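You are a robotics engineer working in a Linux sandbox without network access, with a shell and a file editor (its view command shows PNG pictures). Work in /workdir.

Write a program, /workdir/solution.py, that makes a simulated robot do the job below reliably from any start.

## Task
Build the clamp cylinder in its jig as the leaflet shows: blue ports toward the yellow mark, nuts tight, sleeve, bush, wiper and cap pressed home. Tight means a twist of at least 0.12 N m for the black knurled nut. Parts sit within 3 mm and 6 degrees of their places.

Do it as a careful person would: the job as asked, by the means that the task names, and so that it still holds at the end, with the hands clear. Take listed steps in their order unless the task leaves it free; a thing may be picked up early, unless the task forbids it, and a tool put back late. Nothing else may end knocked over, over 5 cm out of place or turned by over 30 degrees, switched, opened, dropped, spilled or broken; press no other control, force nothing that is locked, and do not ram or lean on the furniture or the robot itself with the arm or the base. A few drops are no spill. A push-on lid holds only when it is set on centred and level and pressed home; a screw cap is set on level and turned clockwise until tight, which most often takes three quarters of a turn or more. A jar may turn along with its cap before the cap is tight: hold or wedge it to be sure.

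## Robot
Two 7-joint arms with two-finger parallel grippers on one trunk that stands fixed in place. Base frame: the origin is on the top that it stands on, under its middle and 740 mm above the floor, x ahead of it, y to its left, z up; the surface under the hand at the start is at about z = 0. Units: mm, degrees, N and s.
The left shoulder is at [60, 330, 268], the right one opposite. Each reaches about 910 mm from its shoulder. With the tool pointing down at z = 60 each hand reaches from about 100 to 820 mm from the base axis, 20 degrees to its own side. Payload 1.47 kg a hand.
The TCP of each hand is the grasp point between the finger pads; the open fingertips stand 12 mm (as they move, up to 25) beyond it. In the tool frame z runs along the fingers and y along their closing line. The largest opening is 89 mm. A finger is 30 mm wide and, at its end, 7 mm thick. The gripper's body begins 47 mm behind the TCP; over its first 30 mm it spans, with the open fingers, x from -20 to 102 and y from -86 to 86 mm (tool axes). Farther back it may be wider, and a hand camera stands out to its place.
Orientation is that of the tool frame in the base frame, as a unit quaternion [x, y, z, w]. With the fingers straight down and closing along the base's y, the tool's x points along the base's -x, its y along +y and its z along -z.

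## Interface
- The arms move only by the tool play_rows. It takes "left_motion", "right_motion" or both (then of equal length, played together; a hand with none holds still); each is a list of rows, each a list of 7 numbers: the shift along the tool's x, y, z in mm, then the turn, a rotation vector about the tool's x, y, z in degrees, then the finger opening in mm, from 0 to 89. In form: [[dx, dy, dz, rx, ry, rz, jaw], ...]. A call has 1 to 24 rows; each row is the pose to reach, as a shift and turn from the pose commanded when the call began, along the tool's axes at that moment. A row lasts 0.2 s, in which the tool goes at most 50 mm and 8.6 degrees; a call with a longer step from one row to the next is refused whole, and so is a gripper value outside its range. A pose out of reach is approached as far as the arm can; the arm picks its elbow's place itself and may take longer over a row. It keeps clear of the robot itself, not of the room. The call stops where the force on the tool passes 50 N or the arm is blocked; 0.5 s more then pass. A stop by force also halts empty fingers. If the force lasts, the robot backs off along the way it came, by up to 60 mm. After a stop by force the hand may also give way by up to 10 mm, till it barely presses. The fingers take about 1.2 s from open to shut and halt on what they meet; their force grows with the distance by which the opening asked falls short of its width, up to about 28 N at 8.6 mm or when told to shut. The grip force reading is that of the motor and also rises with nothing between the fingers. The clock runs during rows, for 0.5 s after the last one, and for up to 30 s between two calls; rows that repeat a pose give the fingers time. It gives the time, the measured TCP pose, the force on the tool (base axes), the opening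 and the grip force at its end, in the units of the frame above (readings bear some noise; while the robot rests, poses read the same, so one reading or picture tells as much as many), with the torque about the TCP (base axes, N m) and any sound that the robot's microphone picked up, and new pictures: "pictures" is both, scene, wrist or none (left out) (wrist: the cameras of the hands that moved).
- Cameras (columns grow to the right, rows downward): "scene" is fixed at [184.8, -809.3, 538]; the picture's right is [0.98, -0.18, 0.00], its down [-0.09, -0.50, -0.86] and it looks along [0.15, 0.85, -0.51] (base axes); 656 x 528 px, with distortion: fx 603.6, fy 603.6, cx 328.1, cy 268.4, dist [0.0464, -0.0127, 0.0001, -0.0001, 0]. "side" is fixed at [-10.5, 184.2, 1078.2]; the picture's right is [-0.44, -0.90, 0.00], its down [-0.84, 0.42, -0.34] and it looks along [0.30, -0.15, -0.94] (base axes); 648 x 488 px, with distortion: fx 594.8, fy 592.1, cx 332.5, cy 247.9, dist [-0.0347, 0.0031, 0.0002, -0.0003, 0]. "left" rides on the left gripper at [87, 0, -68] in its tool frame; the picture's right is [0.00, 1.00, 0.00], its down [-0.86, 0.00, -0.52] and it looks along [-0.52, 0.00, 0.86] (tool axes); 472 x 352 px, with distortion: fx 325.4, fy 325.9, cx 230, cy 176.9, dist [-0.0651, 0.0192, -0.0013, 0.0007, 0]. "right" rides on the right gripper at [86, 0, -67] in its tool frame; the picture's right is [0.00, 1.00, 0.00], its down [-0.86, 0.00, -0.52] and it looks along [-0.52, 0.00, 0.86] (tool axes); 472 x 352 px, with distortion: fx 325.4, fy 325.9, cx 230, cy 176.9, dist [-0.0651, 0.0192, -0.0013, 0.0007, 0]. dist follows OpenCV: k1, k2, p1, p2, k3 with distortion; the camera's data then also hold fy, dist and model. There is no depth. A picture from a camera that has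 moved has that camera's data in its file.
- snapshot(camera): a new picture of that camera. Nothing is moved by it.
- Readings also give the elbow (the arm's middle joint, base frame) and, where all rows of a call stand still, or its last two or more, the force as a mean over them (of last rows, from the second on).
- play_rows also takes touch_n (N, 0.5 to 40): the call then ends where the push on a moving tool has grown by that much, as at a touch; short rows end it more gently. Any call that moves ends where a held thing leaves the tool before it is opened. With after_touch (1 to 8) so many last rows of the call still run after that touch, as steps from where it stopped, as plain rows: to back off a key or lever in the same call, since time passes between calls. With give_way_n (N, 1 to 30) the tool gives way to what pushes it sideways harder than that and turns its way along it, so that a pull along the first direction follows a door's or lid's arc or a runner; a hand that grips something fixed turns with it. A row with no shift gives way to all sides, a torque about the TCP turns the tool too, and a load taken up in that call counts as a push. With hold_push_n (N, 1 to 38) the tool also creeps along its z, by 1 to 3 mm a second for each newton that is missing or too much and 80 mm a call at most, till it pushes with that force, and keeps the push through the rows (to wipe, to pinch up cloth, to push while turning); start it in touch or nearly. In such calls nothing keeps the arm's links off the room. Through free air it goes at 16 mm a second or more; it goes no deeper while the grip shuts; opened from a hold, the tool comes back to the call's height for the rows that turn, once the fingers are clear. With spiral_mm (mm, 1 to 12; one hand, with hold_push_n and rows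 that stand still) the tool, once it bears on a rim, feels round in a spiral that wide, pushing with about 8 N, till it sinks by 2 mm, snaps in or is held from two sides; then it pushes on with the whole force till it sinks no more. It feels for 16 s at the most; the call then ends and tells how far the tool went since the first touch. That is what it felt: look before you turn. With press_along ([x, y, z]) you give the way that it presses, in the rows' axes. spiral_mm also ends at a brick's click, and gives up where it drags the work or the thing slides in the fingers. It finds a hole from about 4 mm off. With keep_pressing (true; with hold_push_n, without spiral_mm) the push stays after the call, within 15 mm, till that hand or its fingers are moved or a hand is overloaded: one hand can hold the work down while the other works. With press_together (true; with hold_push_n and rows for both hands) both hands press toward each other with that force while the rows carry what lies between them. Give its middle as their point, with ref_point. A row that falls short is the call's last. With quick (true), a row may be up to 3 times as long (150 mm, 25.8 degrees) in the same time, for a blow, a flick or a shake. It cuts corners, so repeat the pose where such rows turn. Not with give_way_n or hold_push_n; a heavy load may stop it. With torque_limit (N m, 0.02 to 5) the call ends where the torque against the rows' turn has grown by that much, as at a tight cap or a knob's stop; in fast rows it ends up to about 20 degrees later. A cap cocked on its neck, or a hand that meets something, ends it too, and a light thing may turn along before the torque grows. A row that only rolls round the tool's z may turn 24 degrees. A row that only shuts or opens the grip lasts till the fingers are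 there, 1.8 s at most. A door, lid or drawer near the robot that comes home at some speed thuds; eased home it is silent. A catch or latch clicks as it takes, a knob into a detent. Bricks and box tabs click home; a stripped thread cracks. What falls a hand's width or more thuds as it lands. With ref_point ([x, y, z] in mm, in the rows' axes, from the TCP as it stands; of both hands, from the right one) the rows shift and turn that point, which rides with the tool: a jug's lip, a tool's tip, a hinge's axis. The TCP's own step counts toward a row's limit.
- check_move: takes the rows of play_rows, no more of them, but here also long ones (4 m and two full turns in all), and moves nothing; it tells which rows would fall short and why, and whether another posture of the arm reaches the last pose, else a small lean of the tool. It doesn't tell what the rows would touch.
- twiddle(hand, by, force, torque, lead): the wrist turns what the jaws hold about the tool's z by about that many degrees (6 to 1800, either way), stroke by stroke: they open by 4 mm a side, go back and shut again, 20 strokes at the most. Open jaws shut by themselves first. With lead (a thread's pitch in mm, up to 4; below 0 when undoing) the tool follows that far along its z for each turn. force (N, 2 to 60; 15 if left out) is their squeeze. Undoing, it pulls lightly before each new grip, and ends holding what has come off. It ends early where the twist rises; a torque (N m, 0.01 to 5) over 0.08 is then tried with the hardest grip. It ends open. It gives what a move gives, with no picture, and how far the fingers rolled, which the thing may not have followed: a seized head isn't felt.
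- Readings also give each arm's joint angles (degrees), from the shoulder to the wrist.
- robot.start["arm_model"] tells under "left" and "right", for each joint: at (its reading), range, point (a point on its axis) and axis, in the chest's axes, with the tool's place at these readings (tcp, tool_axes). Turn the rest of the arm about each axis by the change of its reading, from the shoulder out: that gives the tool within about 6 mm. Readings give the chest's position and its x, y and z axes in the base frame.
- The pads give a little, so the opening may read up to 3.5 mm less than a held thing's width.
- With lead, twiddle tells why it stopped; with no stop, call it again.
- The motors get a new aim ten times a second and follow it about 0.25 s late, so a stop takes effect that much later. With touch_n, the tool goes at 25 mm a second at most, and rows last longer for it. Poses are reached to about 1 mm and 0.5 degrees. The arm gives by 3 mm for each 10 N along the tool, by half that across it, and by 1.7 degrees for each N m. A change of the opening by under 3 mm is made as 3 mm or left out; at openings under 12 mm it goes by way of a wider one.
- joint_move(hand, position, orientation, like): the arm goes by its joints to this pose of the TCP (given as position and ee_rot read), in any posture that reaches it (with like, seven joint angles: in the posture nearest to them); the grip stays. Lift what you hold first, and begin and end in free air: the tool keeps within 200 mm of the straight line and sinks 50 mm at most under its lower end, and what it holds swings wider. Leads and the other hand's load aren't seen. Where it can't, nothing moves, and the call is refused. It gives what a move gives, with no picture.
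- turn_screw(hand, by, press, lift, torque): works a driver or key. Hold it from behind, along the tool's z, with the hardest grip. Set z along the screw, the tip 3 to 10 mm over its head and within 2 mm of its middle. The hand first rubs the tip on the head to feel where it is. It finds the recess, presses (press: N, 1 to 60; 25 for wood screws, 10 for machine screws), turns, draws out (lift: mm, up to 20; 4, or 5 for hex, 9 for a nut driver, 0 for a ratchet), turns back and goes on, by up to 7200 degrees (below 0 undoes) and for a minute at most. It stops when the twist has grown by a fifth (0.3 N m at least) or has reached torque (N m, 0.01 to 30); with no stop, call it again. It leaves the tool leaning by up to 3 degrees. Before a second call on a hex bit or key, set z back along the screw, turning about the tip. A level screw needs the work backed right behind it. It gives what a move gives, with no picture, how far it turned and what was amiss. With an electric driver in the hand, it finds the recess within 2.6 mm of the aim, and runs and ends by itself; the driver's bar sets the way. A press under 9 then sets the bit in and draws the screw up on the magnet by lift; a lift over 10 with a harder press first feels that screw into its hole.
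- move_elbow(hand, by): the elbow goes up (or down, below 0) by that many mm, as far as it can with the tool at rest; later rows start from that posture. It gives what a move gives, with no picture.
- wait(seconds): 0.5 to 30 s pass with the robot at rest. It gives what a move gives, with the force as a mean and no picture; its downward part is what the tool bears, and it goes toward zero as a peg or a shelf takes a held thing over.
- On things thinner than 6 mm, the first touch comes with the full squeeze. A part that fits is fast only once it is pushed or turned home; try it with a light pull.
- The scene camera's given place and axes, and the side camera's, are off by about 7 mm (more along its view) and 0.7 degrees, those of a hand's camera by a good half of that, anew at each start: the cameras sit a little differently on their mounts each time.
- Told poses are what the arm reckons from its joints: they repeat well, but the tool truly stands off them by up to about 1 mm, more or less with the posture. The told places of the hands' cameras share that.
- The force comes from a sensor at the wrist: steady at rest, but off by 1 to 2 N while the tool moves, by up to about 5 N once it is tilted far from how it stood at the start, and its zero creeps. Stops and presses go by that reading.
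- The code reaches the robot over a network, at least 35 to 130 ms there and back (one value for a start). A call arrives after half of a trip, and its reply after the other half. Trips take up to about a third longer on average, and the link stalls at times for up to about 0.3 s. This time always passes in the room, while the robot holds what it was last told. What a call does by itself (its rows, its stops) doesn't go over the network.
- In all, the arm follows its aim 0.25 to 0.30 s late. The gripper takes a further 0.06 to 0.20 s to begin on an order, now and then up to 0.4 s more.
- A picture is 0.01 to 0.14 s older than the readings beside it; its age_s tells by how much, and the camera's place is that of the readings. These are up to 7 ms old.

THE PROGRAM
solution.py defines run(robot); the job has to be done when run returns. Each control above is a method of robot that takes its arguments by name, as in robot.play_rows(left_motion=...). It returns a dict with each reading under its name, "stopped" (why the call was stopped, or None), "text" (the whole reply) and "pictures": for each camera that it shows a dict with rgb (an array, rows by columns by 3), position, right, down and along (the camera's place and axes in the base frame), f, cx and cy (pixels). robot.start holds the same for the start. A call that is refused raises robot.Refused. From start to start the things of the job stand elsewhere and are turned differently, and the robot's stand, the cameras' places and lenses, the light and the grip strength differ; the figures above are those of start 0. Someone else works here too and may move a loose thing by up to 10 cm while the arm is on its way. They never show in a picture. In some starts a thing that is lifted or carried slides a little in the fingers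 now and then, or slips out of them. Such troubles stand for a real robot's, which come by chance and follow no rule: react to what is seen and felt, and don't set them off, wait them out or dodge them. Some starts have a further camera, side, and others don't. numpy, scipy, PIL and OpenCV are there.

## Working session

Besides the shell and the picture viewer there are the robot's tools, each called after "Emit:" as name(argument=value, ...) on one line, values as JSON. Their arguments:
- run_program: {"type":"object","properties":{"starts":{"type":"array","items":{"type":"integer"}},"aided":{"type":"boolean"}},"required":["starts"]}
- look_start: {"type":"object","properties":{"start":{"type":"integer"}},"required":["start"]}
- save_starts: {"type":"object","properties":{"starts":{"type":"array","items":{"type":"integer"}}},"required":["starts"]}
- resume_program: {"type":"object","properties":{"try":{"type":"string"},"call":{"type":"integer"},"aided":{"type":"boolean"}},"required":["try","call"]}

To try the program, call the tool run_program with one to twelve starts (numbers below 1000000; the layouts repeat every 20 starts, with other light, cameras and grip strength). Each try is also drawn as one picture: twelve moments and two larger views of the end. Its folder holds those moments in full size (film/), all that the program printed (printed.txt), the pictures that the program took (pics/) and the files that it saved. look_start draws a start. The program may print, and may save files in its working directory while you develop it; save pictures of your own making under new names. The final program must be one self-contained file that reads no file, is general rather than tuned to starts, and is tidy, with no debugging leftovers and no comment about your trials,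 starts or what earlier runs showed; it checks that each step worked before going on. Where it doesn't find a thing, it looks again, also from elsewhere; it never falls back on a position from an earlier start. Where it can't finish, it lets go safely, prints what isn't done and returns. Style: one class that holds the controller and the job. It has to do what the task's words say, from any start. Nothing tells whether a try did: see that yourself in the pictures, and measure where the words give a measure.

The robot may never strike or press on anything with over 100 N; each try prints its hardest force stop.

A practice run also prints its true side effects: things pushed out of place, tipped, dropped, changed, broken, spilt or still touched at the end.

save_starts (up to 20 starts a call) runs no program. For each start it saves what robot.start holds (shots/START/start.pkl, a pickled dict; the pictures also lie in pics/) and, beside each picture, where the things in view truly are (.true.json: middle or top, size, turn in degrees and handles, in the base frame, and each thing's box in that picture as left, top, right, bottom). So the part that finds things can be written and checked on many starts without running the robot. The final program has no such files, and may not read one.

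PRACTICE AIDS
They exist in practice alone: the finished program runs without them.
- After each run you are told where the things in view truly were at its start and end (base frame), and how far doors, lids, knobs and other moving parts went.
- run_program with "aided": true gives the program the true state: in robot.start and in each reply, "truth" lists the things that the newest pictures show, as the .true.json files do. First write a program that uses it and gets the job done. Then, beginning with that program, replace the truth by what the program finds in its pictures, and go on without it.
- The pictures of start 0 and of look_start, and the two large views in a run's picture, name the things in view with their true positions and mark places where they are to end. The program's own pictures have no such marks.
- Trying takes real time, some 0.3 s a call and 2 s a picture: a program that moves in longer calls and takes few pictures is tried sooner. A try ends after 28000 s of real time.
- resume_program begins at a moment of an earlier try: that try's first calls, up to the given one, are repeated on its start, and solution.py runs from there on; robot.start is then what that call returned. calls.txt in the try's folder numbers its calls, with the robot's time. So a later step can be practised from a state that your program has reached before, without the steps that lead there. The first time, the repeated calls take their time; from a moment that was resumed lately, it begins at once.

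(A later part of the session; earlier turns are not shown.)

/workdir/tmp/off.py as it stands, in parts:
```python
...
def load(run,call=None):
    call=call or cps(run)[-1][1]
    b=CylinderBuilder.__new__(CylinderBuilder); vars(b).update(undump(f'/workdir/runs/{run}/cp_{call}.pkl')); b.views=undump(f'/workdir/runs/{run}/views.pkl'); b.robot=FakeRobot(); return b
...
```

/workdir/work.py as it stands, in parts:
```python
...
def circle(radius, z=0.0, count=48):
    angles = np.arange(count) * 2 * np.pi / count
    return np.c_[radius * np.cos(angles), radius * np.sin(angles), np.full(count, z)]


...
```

```bash
cd /workdir && cat > tmp/cams.py <<'E'
import glob,os,json,sys,numpy as np
r=sys.argv[1]; a,b=int(sys.argv[2]),int(sys.argv[3])
ps=sorted(glob.glob(f'/workdir/runs/{r}/pics/*.png'),key=lambda f:int(os.path.basename(f).split('_')[0]))
print(len(ps))
for k,p in list(enumerate(ps))[a:b]:
    c=json.load(open(p[:-4]+'.json')); print(k,os.path.basename(p),np.round(c['position']),np.round(c['along'],2))
E
python3 tmp/cams.py 067_start223 -32 -20; python3 tmp/cams.py 065_start123 -45 200; wc -l runs/065_start123/calls.txt; python3 tmp/cams.py 066_start203 -14 300
```

```text
113
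81 762_left.png [ 418. -190.  189.] [ 0.38  0.35 -0.86]
82 764_left.png [ 418. -190.  133.] [ 0.38  0.35 -0.86]
83 790_left.png [421. -76. 189.] [ 0.26 -0.45 -0.86]
84 792_left.png [420. -77. 134.] [ 0.26 -0.45 -0.86]
85 813_left.png [430. 172. 229.] [-0.91  0.   -0.4 ]
86 946_right.png [-68. -92. 181.] [ 0.36 -0.62 -0.69]
87 950_right.png [ -50. -121.   96.] [ 0.44 -0.76 -0.48]
88 962_right.png [-71. -49. 322.] [ 0.28 -0.   -0.96]
89 970_left.png [-107. -192.  188.] [ 0.42  0.59 -0.69]
90 974_left.png [ -78. -171.  258.] [ 0.26  0.45 -0.85]
91 978_left.png [ -78. -171.  258.] [ 0.26  0.45 -0.86]
92 982_left.png [ -78. -171.  256.] [ 0.26  0.45 -0.85]
102
57 518_left.png [353. 525. 154.] [-0.5   0.14 -0.85]
58 539_left.png [405. 150. 262.] [-0.72  0.   -0.69]
59 544_right.png [440.  51. 198.] [-0.43 -0.3  -0.86]
60 546_right.png [440.  52. 144.] [-0.43 -0.3  -0.86]
61 552_right.png [440.  53. 104.] [-0.43 -0.3  -0.86]
62 558_right.png [336. 152. 279.] [-0.52 -0.   -0.86]
63 570_left.png [122.  21. 240.] [ 0.58  0.59 -0.56]
64 574_left.png [353. -34. 190.] [-0.35  0.39 -0.85]
65 576_left.png [351. -33. 135.] [-0.35  0.39 -0.85]
66 607_right.png [288.  45. 191.] [ 0.25 -0.45 -0.86]
67 609_right.png [286.  44. 136.] [ 0.25 -0.45 -0.86]
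68 634_left.png [273. -76. 229.] [-0.    0.92 -0.4 ]
69 665_left.png [451. 201. 191.] [-0.51 -0.06 -0.86]
70 667_left.png [449. 200. 136.] [-0.51 -0.06 -0.86]
71 688_left.png [228. -76. 229.] [ 0.    0.92 -0.4 ]
72 719_left.png [ 395. -188.  190.] [ 0.1   0.51 -0.86]
73 721_left.png [ 394. -187.  135.] [ 0.11  0.51 -0.86]
74 745_left.png [ 456. -176.  190.] [-0.26  0.45 -0.86]
75 747_left.png [ 460. -175.  135.] [-0.26  0.45 -0.86]
76 769_left.png [272. -32. 229.] [-0.    0.92 -0.4 ]
77 799_left.png [ 359. -215.  190.] [-0.52  0.04 -0.85]
78 802_left.png [ 358. -214.  135.] [-0.52  0.04 -0.85]
79 820_left.png [ 270. -246.  190.] [ 0.45  0.26 -0.85]
80 822_left.png [ 270. -245.  135.] [ 0.45  0.27 -0.85]
81 847_left.png [ 386. -286.  190.] [-0.26  0.45 -0.86]
82 849_left.png [ 386. -285.  136.] [-0.26  0.45 -0.86]
83 871_left.png [228. -32. 228.] [ 0.    0.92 -0.4 ]
84 1003_right.png [-67. -92. 181.] [ 0.36 -0.62 -0.69]
85 1007_right.png [ -50. -121.   95.] [ 0.44 -0.76 -0.48]
86 1018_right.png [-214. -220.  244.] [ 0.72 -0.   -0.69]
87 1022_right.png [ 97. -86. 189.] [-0.23 -0.68 -0.69]
88 1026_right.png [ -62. -117.  188.] [ 0.48 -0.54 -0.69]
89 1030_right.png [ 94. -86. 188.] [-0.22 -0.69 -0.69]
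90 1034_right.png [ -30. -111.  171.] [ 0.36 -0.62 -0.69]
91 1041_right.png [ -31. -110.  172.] [ 0.36 -0.63 -0.69]
92 1049_right.png [ -31. -111.  171.] [ 0.36 -0.63 -0.69]
93 1056_right.png [ 156. -124.  188.] [-0.51 -0.52 -0.69]
94 1060_right.png [ -85. -165.  172.] [ 0.62 -0.36 -0.69]
95 1067_right.png [ -85. -166.  171.] [ 0.63 -0.36 -0.69]
96 1074_right.png [ -84. -165.  171.] [ 0.62 -0.36 -0.69]
97 1081_right.png [ -84. -165.  171.] [ 0.63 -0.36 -0.69]
98 1088_right.png [ -84. -164.  171.] [ 0.63 -0.36 -0.69]
99 1095_right.png [ -84. -164.  172.] [ 0.62 -0.36 -0.69]
100 1102_right.png [ -84. -164.  172.] [ 0.62 -0.36 -0.69]
101 1109_scene.png [ 928. -414.  488.] [-0.74  0.55 -0.4 ]
1040 runs/065_start123/calls.txt
95
81 879_left.png [ 270. -246.  189.] [ 0.45  0.26 -0.86]
82 881_left.png [ 269. -243.  135.] [ 0.45  0.26 -0.86]
83 907_left.png [ 386. -285.  190.] [-0.26  0.45 -0.86]
84 909_left.png [ 386. -286.  135.] [-0.26  0.45 -0.85]
85 930_left.png [228. -32. 228.] [-0.    0.92 -0.4 ]
86 1062_right.png [-68. -91. 181.] [ 0.36 -0.62 -0.69]
87 1066_right.png [ -50. -121.   95.] [ 0.44 -0.76 -0.48]
88 1086_right.png [432. 151. 253.] [-0.83  0.   -0.56]
89 1103_left.png [ 302. -139.  215.] [-0.52  0.   -0.85]
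90 1105_left.png [ 302. -139.  161.] [-0.52  0.   -0.85]
91 1127_left.png [250. -54. 233.] [ 0.    0.92 -0.4 ]
92 1144_right.png [125. -93. 174.] [-0.19 -0.69 -0.69]
93 1148_right.png [ 116. -125.   88.] [-0.23 -0.85 -0.48]
94 1168_right.png [432. 152. 292.] [-0.83  0.   -0.56]
```

```bash
cd /workdir && cat > solution.py <<'E'
def run(robot):
    s=robot.start
    for k,v in s.items():
        if k not in('pictures','arm_model'): print(k,v)
    for c in ('scene','right'):
        robot.snapshot(camera=c)
E
```

```text
(no output)
```

Emit:
resume_program(try="067_start223", call=889, aided=true)

```text
start 223: the program ran to its end; ended at 1713 s after 2 calls; force stops 0; side effects: cyl bush is still touched; picture: runs/068_start223/film.png
truly, at the start (base frame, mm): end cover middle [265.0, 307.0, 59.0], turned 163.0 degrees; piston rod middle [106.0, 130.0, 64.0], turned 35.0 degrees; black gasket middle [270.0, 549.0, 28.0], turned -103.0 degrees; black gasket middle [250.0, 467.0, 28.0], turned -103.0 degrees; blue piston seal middle [182.0, 570.0, 29.0], turned -103.0 degrees; white guide ring middle [163.0, 488.0, 29.0], turned -103.0 degrees; dark piston plate middle [357.0, 528.0, 29.0], turned -103.0 degrees; cylinder barrel middle [362.0, 105.0, 28.0], turned -149.0 degrees; rod cover middle [369.0, 1.0, 14.0], turned -55.0 degrees; brass cushion sleeve middle [178.0, 42.0, 7.0], turned 173.0 degrees; bronze rod bush middle [7.0, -221.0, 12.0], turned -45.0 degrees; green wiper ring middle [216.0, -138.0, 30.0], turned -89.0 degrees; red thread cap middle [87.0, -236.0, 9.0], turned -99.0 degrees; black knurled nut middle [374.0, 191.0, 8.0], turned -97.0 degrees; black knurled nut middle [411.0, -108.0, 8.0], turned -85.0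 degrees; black knurled nut middle [290.0, 36.0, 8.0], turned -3.0 degrees
truly, at the end (base frame, mm): end cover middle [250.0, 150.0, 69.0], turned -91.0 degrees; piston rod middle [250.0, 150.0, 91.0], turned 59.0 degrees; black gasket middle [250.0, 150.0, 92.0], turned -89.0 degrees; black gasket middle [250.0, 150.0, 32.0], turned -88.0 degrees; blue piston seal middle [250.0, 150.0, 47.0], turned -112.0 degrees; white guide ring middle [250.0, 150.0, 53.0], turned -153.0 degrees; dark piston plate middle [249.0, 150.0, 59.0], turned -114.0 degrees; cylinder barrel middle [250.0, 150.0, 62.0], turned -121.0 degrees; rod cover middle [250.0, 150.0, 98.0], turned -91.0 degrees; brass cushion sleeve middle [250.0, 150.0, 70.0], turned 169.0 degrees; bronze rod bush middle [7.0, -222.0, 222.0], turned -45.0 degrees; green wiper ring middle [216.0, -138.0, 30.0], turned -89.0 degrees; red thread cap middle [87.0, -236.0, 9.0], turned -99.0 degrees; black knurled nut middle [228.0, 128.0, 122.0], turned -73.0 degrees; black knurled nut middle [296.0, 144.0, 17.0], turned -140.0 degrees; black knurled nut middle [272.0, 128.0, 122.0], turned -93.0 degrees
.6, -0.1, 104.9, -4.0]
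right_elbow [127.7, -484.0, 513.9]
right joints allow a turn about the tool's z of [150.0, -210.0]
chest position [-0.1, 0.0, 268.0]
chest axes [[1.0, 0.0, 0.0], [0.0, 1.0, 0.0], [0.0, 0.0, 1.0]]
truth [{'name': 'end cover', 'centre': [250.0, 150.0, 69.0], 'size': [58.0, 58.0, 117.0], 'yaw': -91.0, 'tilt': 0, 'foot_top_z': [10.0, 127.0]}, {'name': 'piston rod', 'centre': [250.0, 150.0, 91.0], 'size': [39.0, 39.0, 127.0], 'yaw': 59.0, 'tilt': 0, 'foot_top_z': [27.0, 154.0]}, {'name': 'black gasket', 'centre': [250.0, 150.0, 92.0], 'size': [52.0, 52.0, 4.0], 'yaw': -89.0, 'tilt': 0, 'foot_top_z': [90.0, 94.0]}, {'name': 'black gasket', 'centre': [250.0, 150.0, 32.0], 'size': [52.0, 52.0, 4.0], 'yaw': -88.0, 'tilt': 0, 'foot_top_z': [30.0, 34.0]}, {'name': 'blue piston seal', 'centre': [250.0, 150.0, 47.0], 'size': [39.0, 39.0, 6.0], 'yaw': -112.0, 'tilt': 0, 'foot_top_z': [44.0, 50.0]}, {'name': 'white guide ring', 'centre': [250.0, 150.0, 53.0], 'size': [39.0, 39.0, 6.0], 'yaw': -153.0, 'tilt': 0, 'foot_top_z': [50.0, 56.0]}, {'name': 'dark piston plate', 'centre': [249.0, 150.0, 59.0], 'size': [38.0, 38.0, 6.0], 'yaw': -114.0, 'tilt': 0, 'foot_top_z': [56.0, 62.0]}, {'name': 'cylinder barrel', 'centre': [250.0, 150.0, 62.0], 'size': [47.0, 47.0, 56.0], 'yaw': -121.0, 'tilt': 0, 'foot_top_z': [34.0, 90.0]}, {'name': 'rod cover', 'centre': [250.0, 150.0, 98.0], 'size': [58.0, 58.0, 27.0], 'yaw': -91.0, 'tilt': 0, 'foot_top_z': [85.0, 112.0]}, {'name': 'brass cushion sleeve', 'centre': [250.0, 150.0, 70.0], 'size': [20.0, 20.0, 14.0], 'yaw': 169.0, 'tilt': 0, 'foot_top_z': [63.0, 77.0]}, {'name': 'bronze rod bush', 'centre': [7.0, -222.0, 222.0], 'size': [26.0, 26.0, 23.0], 'yaw': -45.0, 'tilt': 0, 'foot_top_z': [211.0, 234.0]}, {'name': 'green wiper ring', 'centre': [216.0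, -138.0, 30.0], 'size': [23.0, 23.0, 8.0], 'yaw': -89.0, 'tilt': 0, 'foot_top_z': [26.0, 34.0]}, {'name': 'red thread cap', 'centre': [87.0, -236.0, 9.0], 'size': [16.0, 16.0, 18.0], 'yaw': -99.0, 'tilt': 0, 'foot_top_z': [0.0, 18.0]}, {'name': 'black knurled nut', 'centre': [228.0, 128.0, 122.0], 'size': [16.0, 16.0, 20.0], 'yaw': -73.0, 'tilt': 0, 'foot_top_z': [112.0, 132.0]}, {'name': 'black knurled nut', 'centre': [296.0, 144.0, 17.0], 'size': [16.0, 16.0, 20.0], 'yaw': -140.0, 'tilt': 90, 'foot_top_z': [7.0, 28.0]}, {'name': 'black knurled nut', 'centre': [272.0, 128.0, 122.0], 'size': [16.0, 16.0, 20.0], 'yaw': -93.0, 'tilt': 0, 'foot_top_z': [112.0, 132.0]}]
```

Emit:
resume_program(try="067_start223", call=890, aided=true)

```text
start 223: the simulator could not run this start; take another
```

```bash
cd /workdir && cp data/solution_067.py solution.py && ls -t runs | head -3
```

```text
069_start223
068_start223
067_start235
```

```bash
cd /workdir && md5sum solution.py && cut -c1-250 runs/068_start223/printed.txt; ls runs/068_start223 runs/068_start223/pics runs/069_start223; ls runs/067_start223/film; python3 - <<'E'
import cv2,glob,numpy as np
a=cv2.imread(sorted(glob.glob('/workdir/runs/067_start223/film/*.png'))[-1]); print(a.shape)
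b=cv2.imread(sorted(glob.glob('/workdir/runs/068_start223/film/*.png'))[-1]); print(b.shape)
h,w=a.shape[:2]
c=lambda im: cv2.resize(im[int(h*.35):int(h*.7),int(w*.4):int(w*.68)],None,fx=4,fy=4,interpolation=cv2.INTER_CUBIC)
cv2.imwrite('/workdir/tmp/z.png',np.hstack([c(a),c(b)]))
E
```

```text
c392f47063b42e446442c6837366d8b4  solution.py
stopped None
text time: 1712.8
left_position: [266.1, 574.8, 330.5]
left_ee_rot: [0.82, -0.573, -0.001, 0.001]
left_force: [1.5, -0.8, 0.0]
left_ft_torque: [0.15, 0.22, 0.0]
left_grip_width: 22.0
left_grasp_force: 0.1
left_joint angles: [-41.9, -31.1, -5.9, 128.6, -3.2, 82.5, -116.4]
left_elbow: [-23.0, 263.2, 546.1]
right_position: [4.9, -217.3, 247.7]
right_ee_rot: [0.482, 0.837, -0.129, 0.224]
right_force: [-0.2, -0.8, -0.2]
right_ft_torque: [0.12, -0.03, 0.02]
right_grip_width: 25.1
right_grasp_force: 26.3
right_joint angles: [114.8, -44.6, 2.6, 149.6, -0.1, 104.9, -4.0]
right_elbow: [127.7, -484.0, 513.9]
right joints allow a turn about the tool's z of: [150.0, -210.0]
chest position: [-0.1, 0.0, 268.0]
chest axes: [[1.0, 0.0, 0.0], [0.0, 1.0, 0.0], [0.0, 0.0, 1.0]]
time 1712.8
left_position [266.1, 574.8, 330.5]
left_ee_rot [0.82, -0.573, -0.001, 0.001]
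left_force [1.5, -0.8, 0.0]
left_ft_torque [0.15, 0.22, 0.0]
left_grip_width 22.0
left_grasp_force 0.1
left_joint angles [-41.9, -31.1, -5.9, 128.6, -3.2, 82.5, -116.4]
left_elbow [-23.0, 263.2, 546.1]
right_position [4.9, -217.3, 247.7]
right_ee_rot [0.482, 0.837, -0.129, 0.224]
right_force [-0.2, -0.8, -0.2]
right_ft_torque [0.12, -0.03, 0.02]
right_grip_width 25.1
right_grasp_force 26.3
right_joint angles [114.8, -44.6, 2.6, 149.6, -0.1, 104.9, -4.0]
right_elbow [127.7, -484.0, 513.9]
right joints allow a turn about the tool's z of [150.0, -210.0]
chest position [-0.1, 0.0, 268.0]
chest axes [[1.0, 0.0, 0.0], [0.0, 1.0, 0.0], [0.0, 0.0, 1.0]]
truth [{'name': 'end cover', 'centre': [250.0, 150.0, 69.0], 'size': [58.0, 58.0, 117.0], 'yaw': -91.0, 'tilt': 0, 'foot_top_z': [10.0, 127.0]}, {'name': 'piston rod', 'centre': [250.0, 150.0, 91.0], 'size': [39.0, 39.0, 127.0], 'yaw': 59.0, 'tilt': 
runs/068_start223:
calls.txt
film
film.png
pics
printed.txt
solution.py

runs/068_start223/pics:
957_scene.json
957_scene.png
958_right.json
958_right.png

runs/069_start223:
printed.txt
solution.py
00_0s.png
01_57s.png
02_105s.png
03_165s.png
04_263s.png
05_405s.png
06_657s.png
07_809s.png
08_998s.png
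09_1229s.png
10_1529s.png
11_1797s.png
(400, 640, 3)
(400, 640, 3)
```

View /workdir/tmp/z.png

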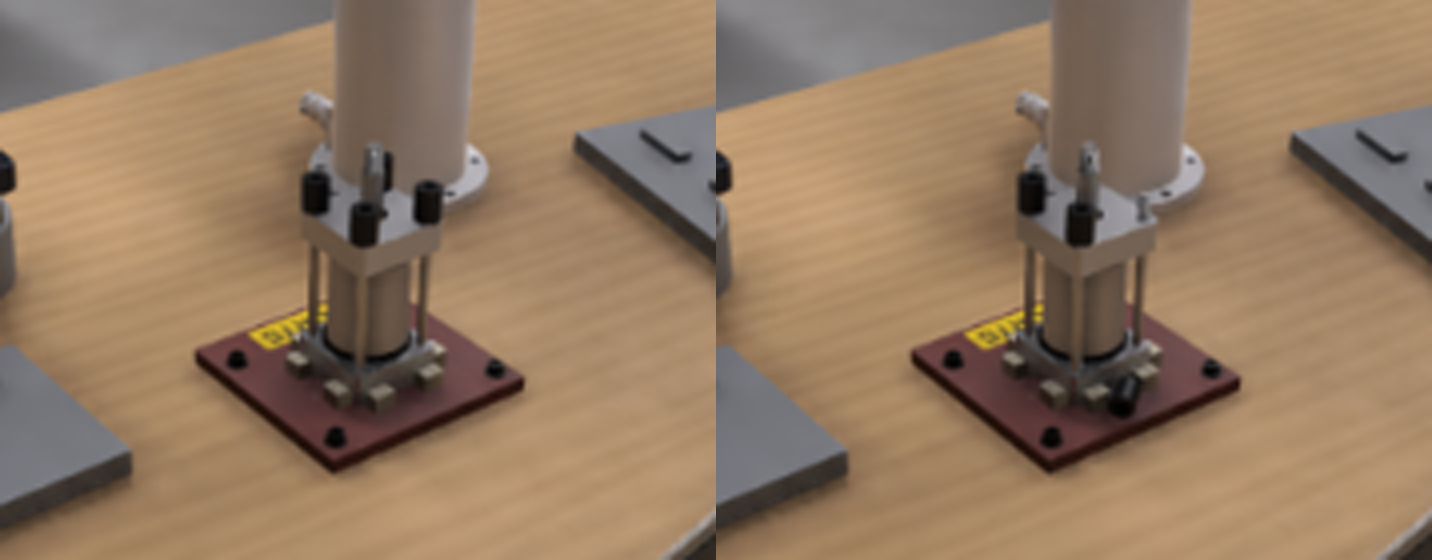

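View /workdir/runs/068_start223/film.png

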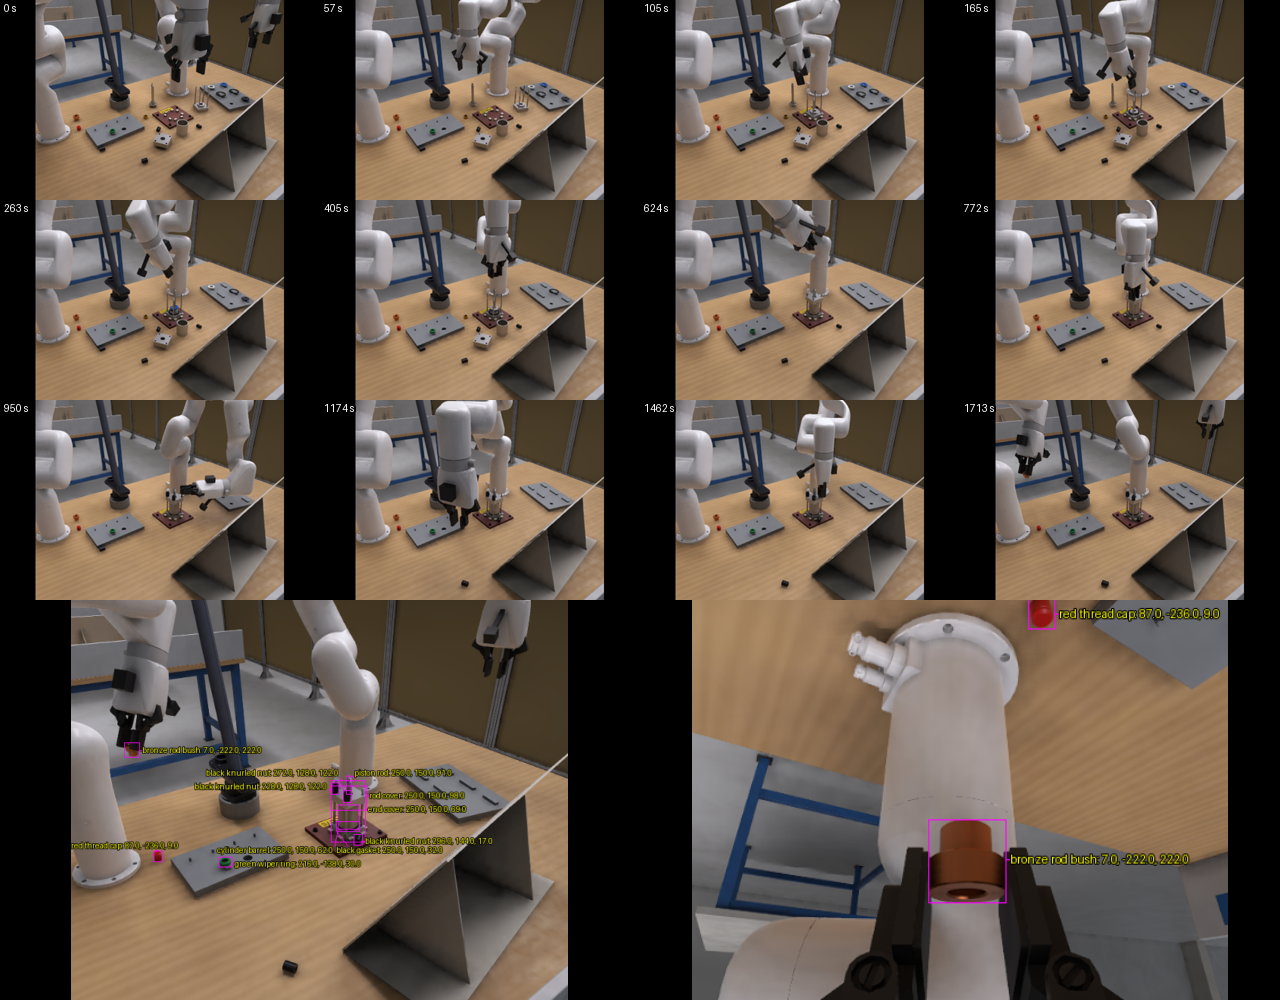

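```bash
cd /workdir; python3 - <<'E'
import cv2,glob,numpy as np,json
ims=[]
for p in ['/workdir/runs/068_start223/pics/957_scene.png','/workdir/start0/pics/000_scene.png','/workdir/start0/pics/000_side.png','/workdir/runs/067_start223/pics/962_right.png']:
    im=cv2.imread(p); c=json.load(open(p[:-4]+'.json')); print(p,im.shape,c['position'])
    o=np.array(c['position']); R=np.array([c['right'],c['down'],c['along']])
    for z in range(0,700,50):
        for x,col in ((20,(0,255,0)),(-60,(0,0,255))):
            l=R@(np.array([x,0,z])-o)
            if l[2]>30: cv2.circle(im,(int(c['cx']+c['f']*l[0]/l[2]),int(c['cy']+c['f']*l[1]/l[2])),3,col,-1)
    ims.append(cv2.resize(im,(800,int(800*im.shape[0]/im.shape[1]))))
H=max(i.shape[0] for i in ims); ims=[np.pad(i,((0,H-i.shape[0]),(0,0),(0,0))) for i in ims]
cv2.imwrite('/workdir/tmp/z.png',np.vstack([np.hstack(ims[:2]),np.hstack(ims[2:])]))
E
```

```text
/workdir/runs/068_start223/pics/957_scene.png (528, 656, 3) [901.0, -394.9, 576.0]
/workdir/start0/pics/000_scene.png (528, 656, 3) [184.8, -809.3, 538.0]
/workdir/start0/pics/000_side.png (488, 648, 3) [-10.5, 184.2, 1078.2]
/workdir/runs/067_start223/pics/962_right.png (352, 472, 3) [-70.7, -48.9, 322.3]
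```

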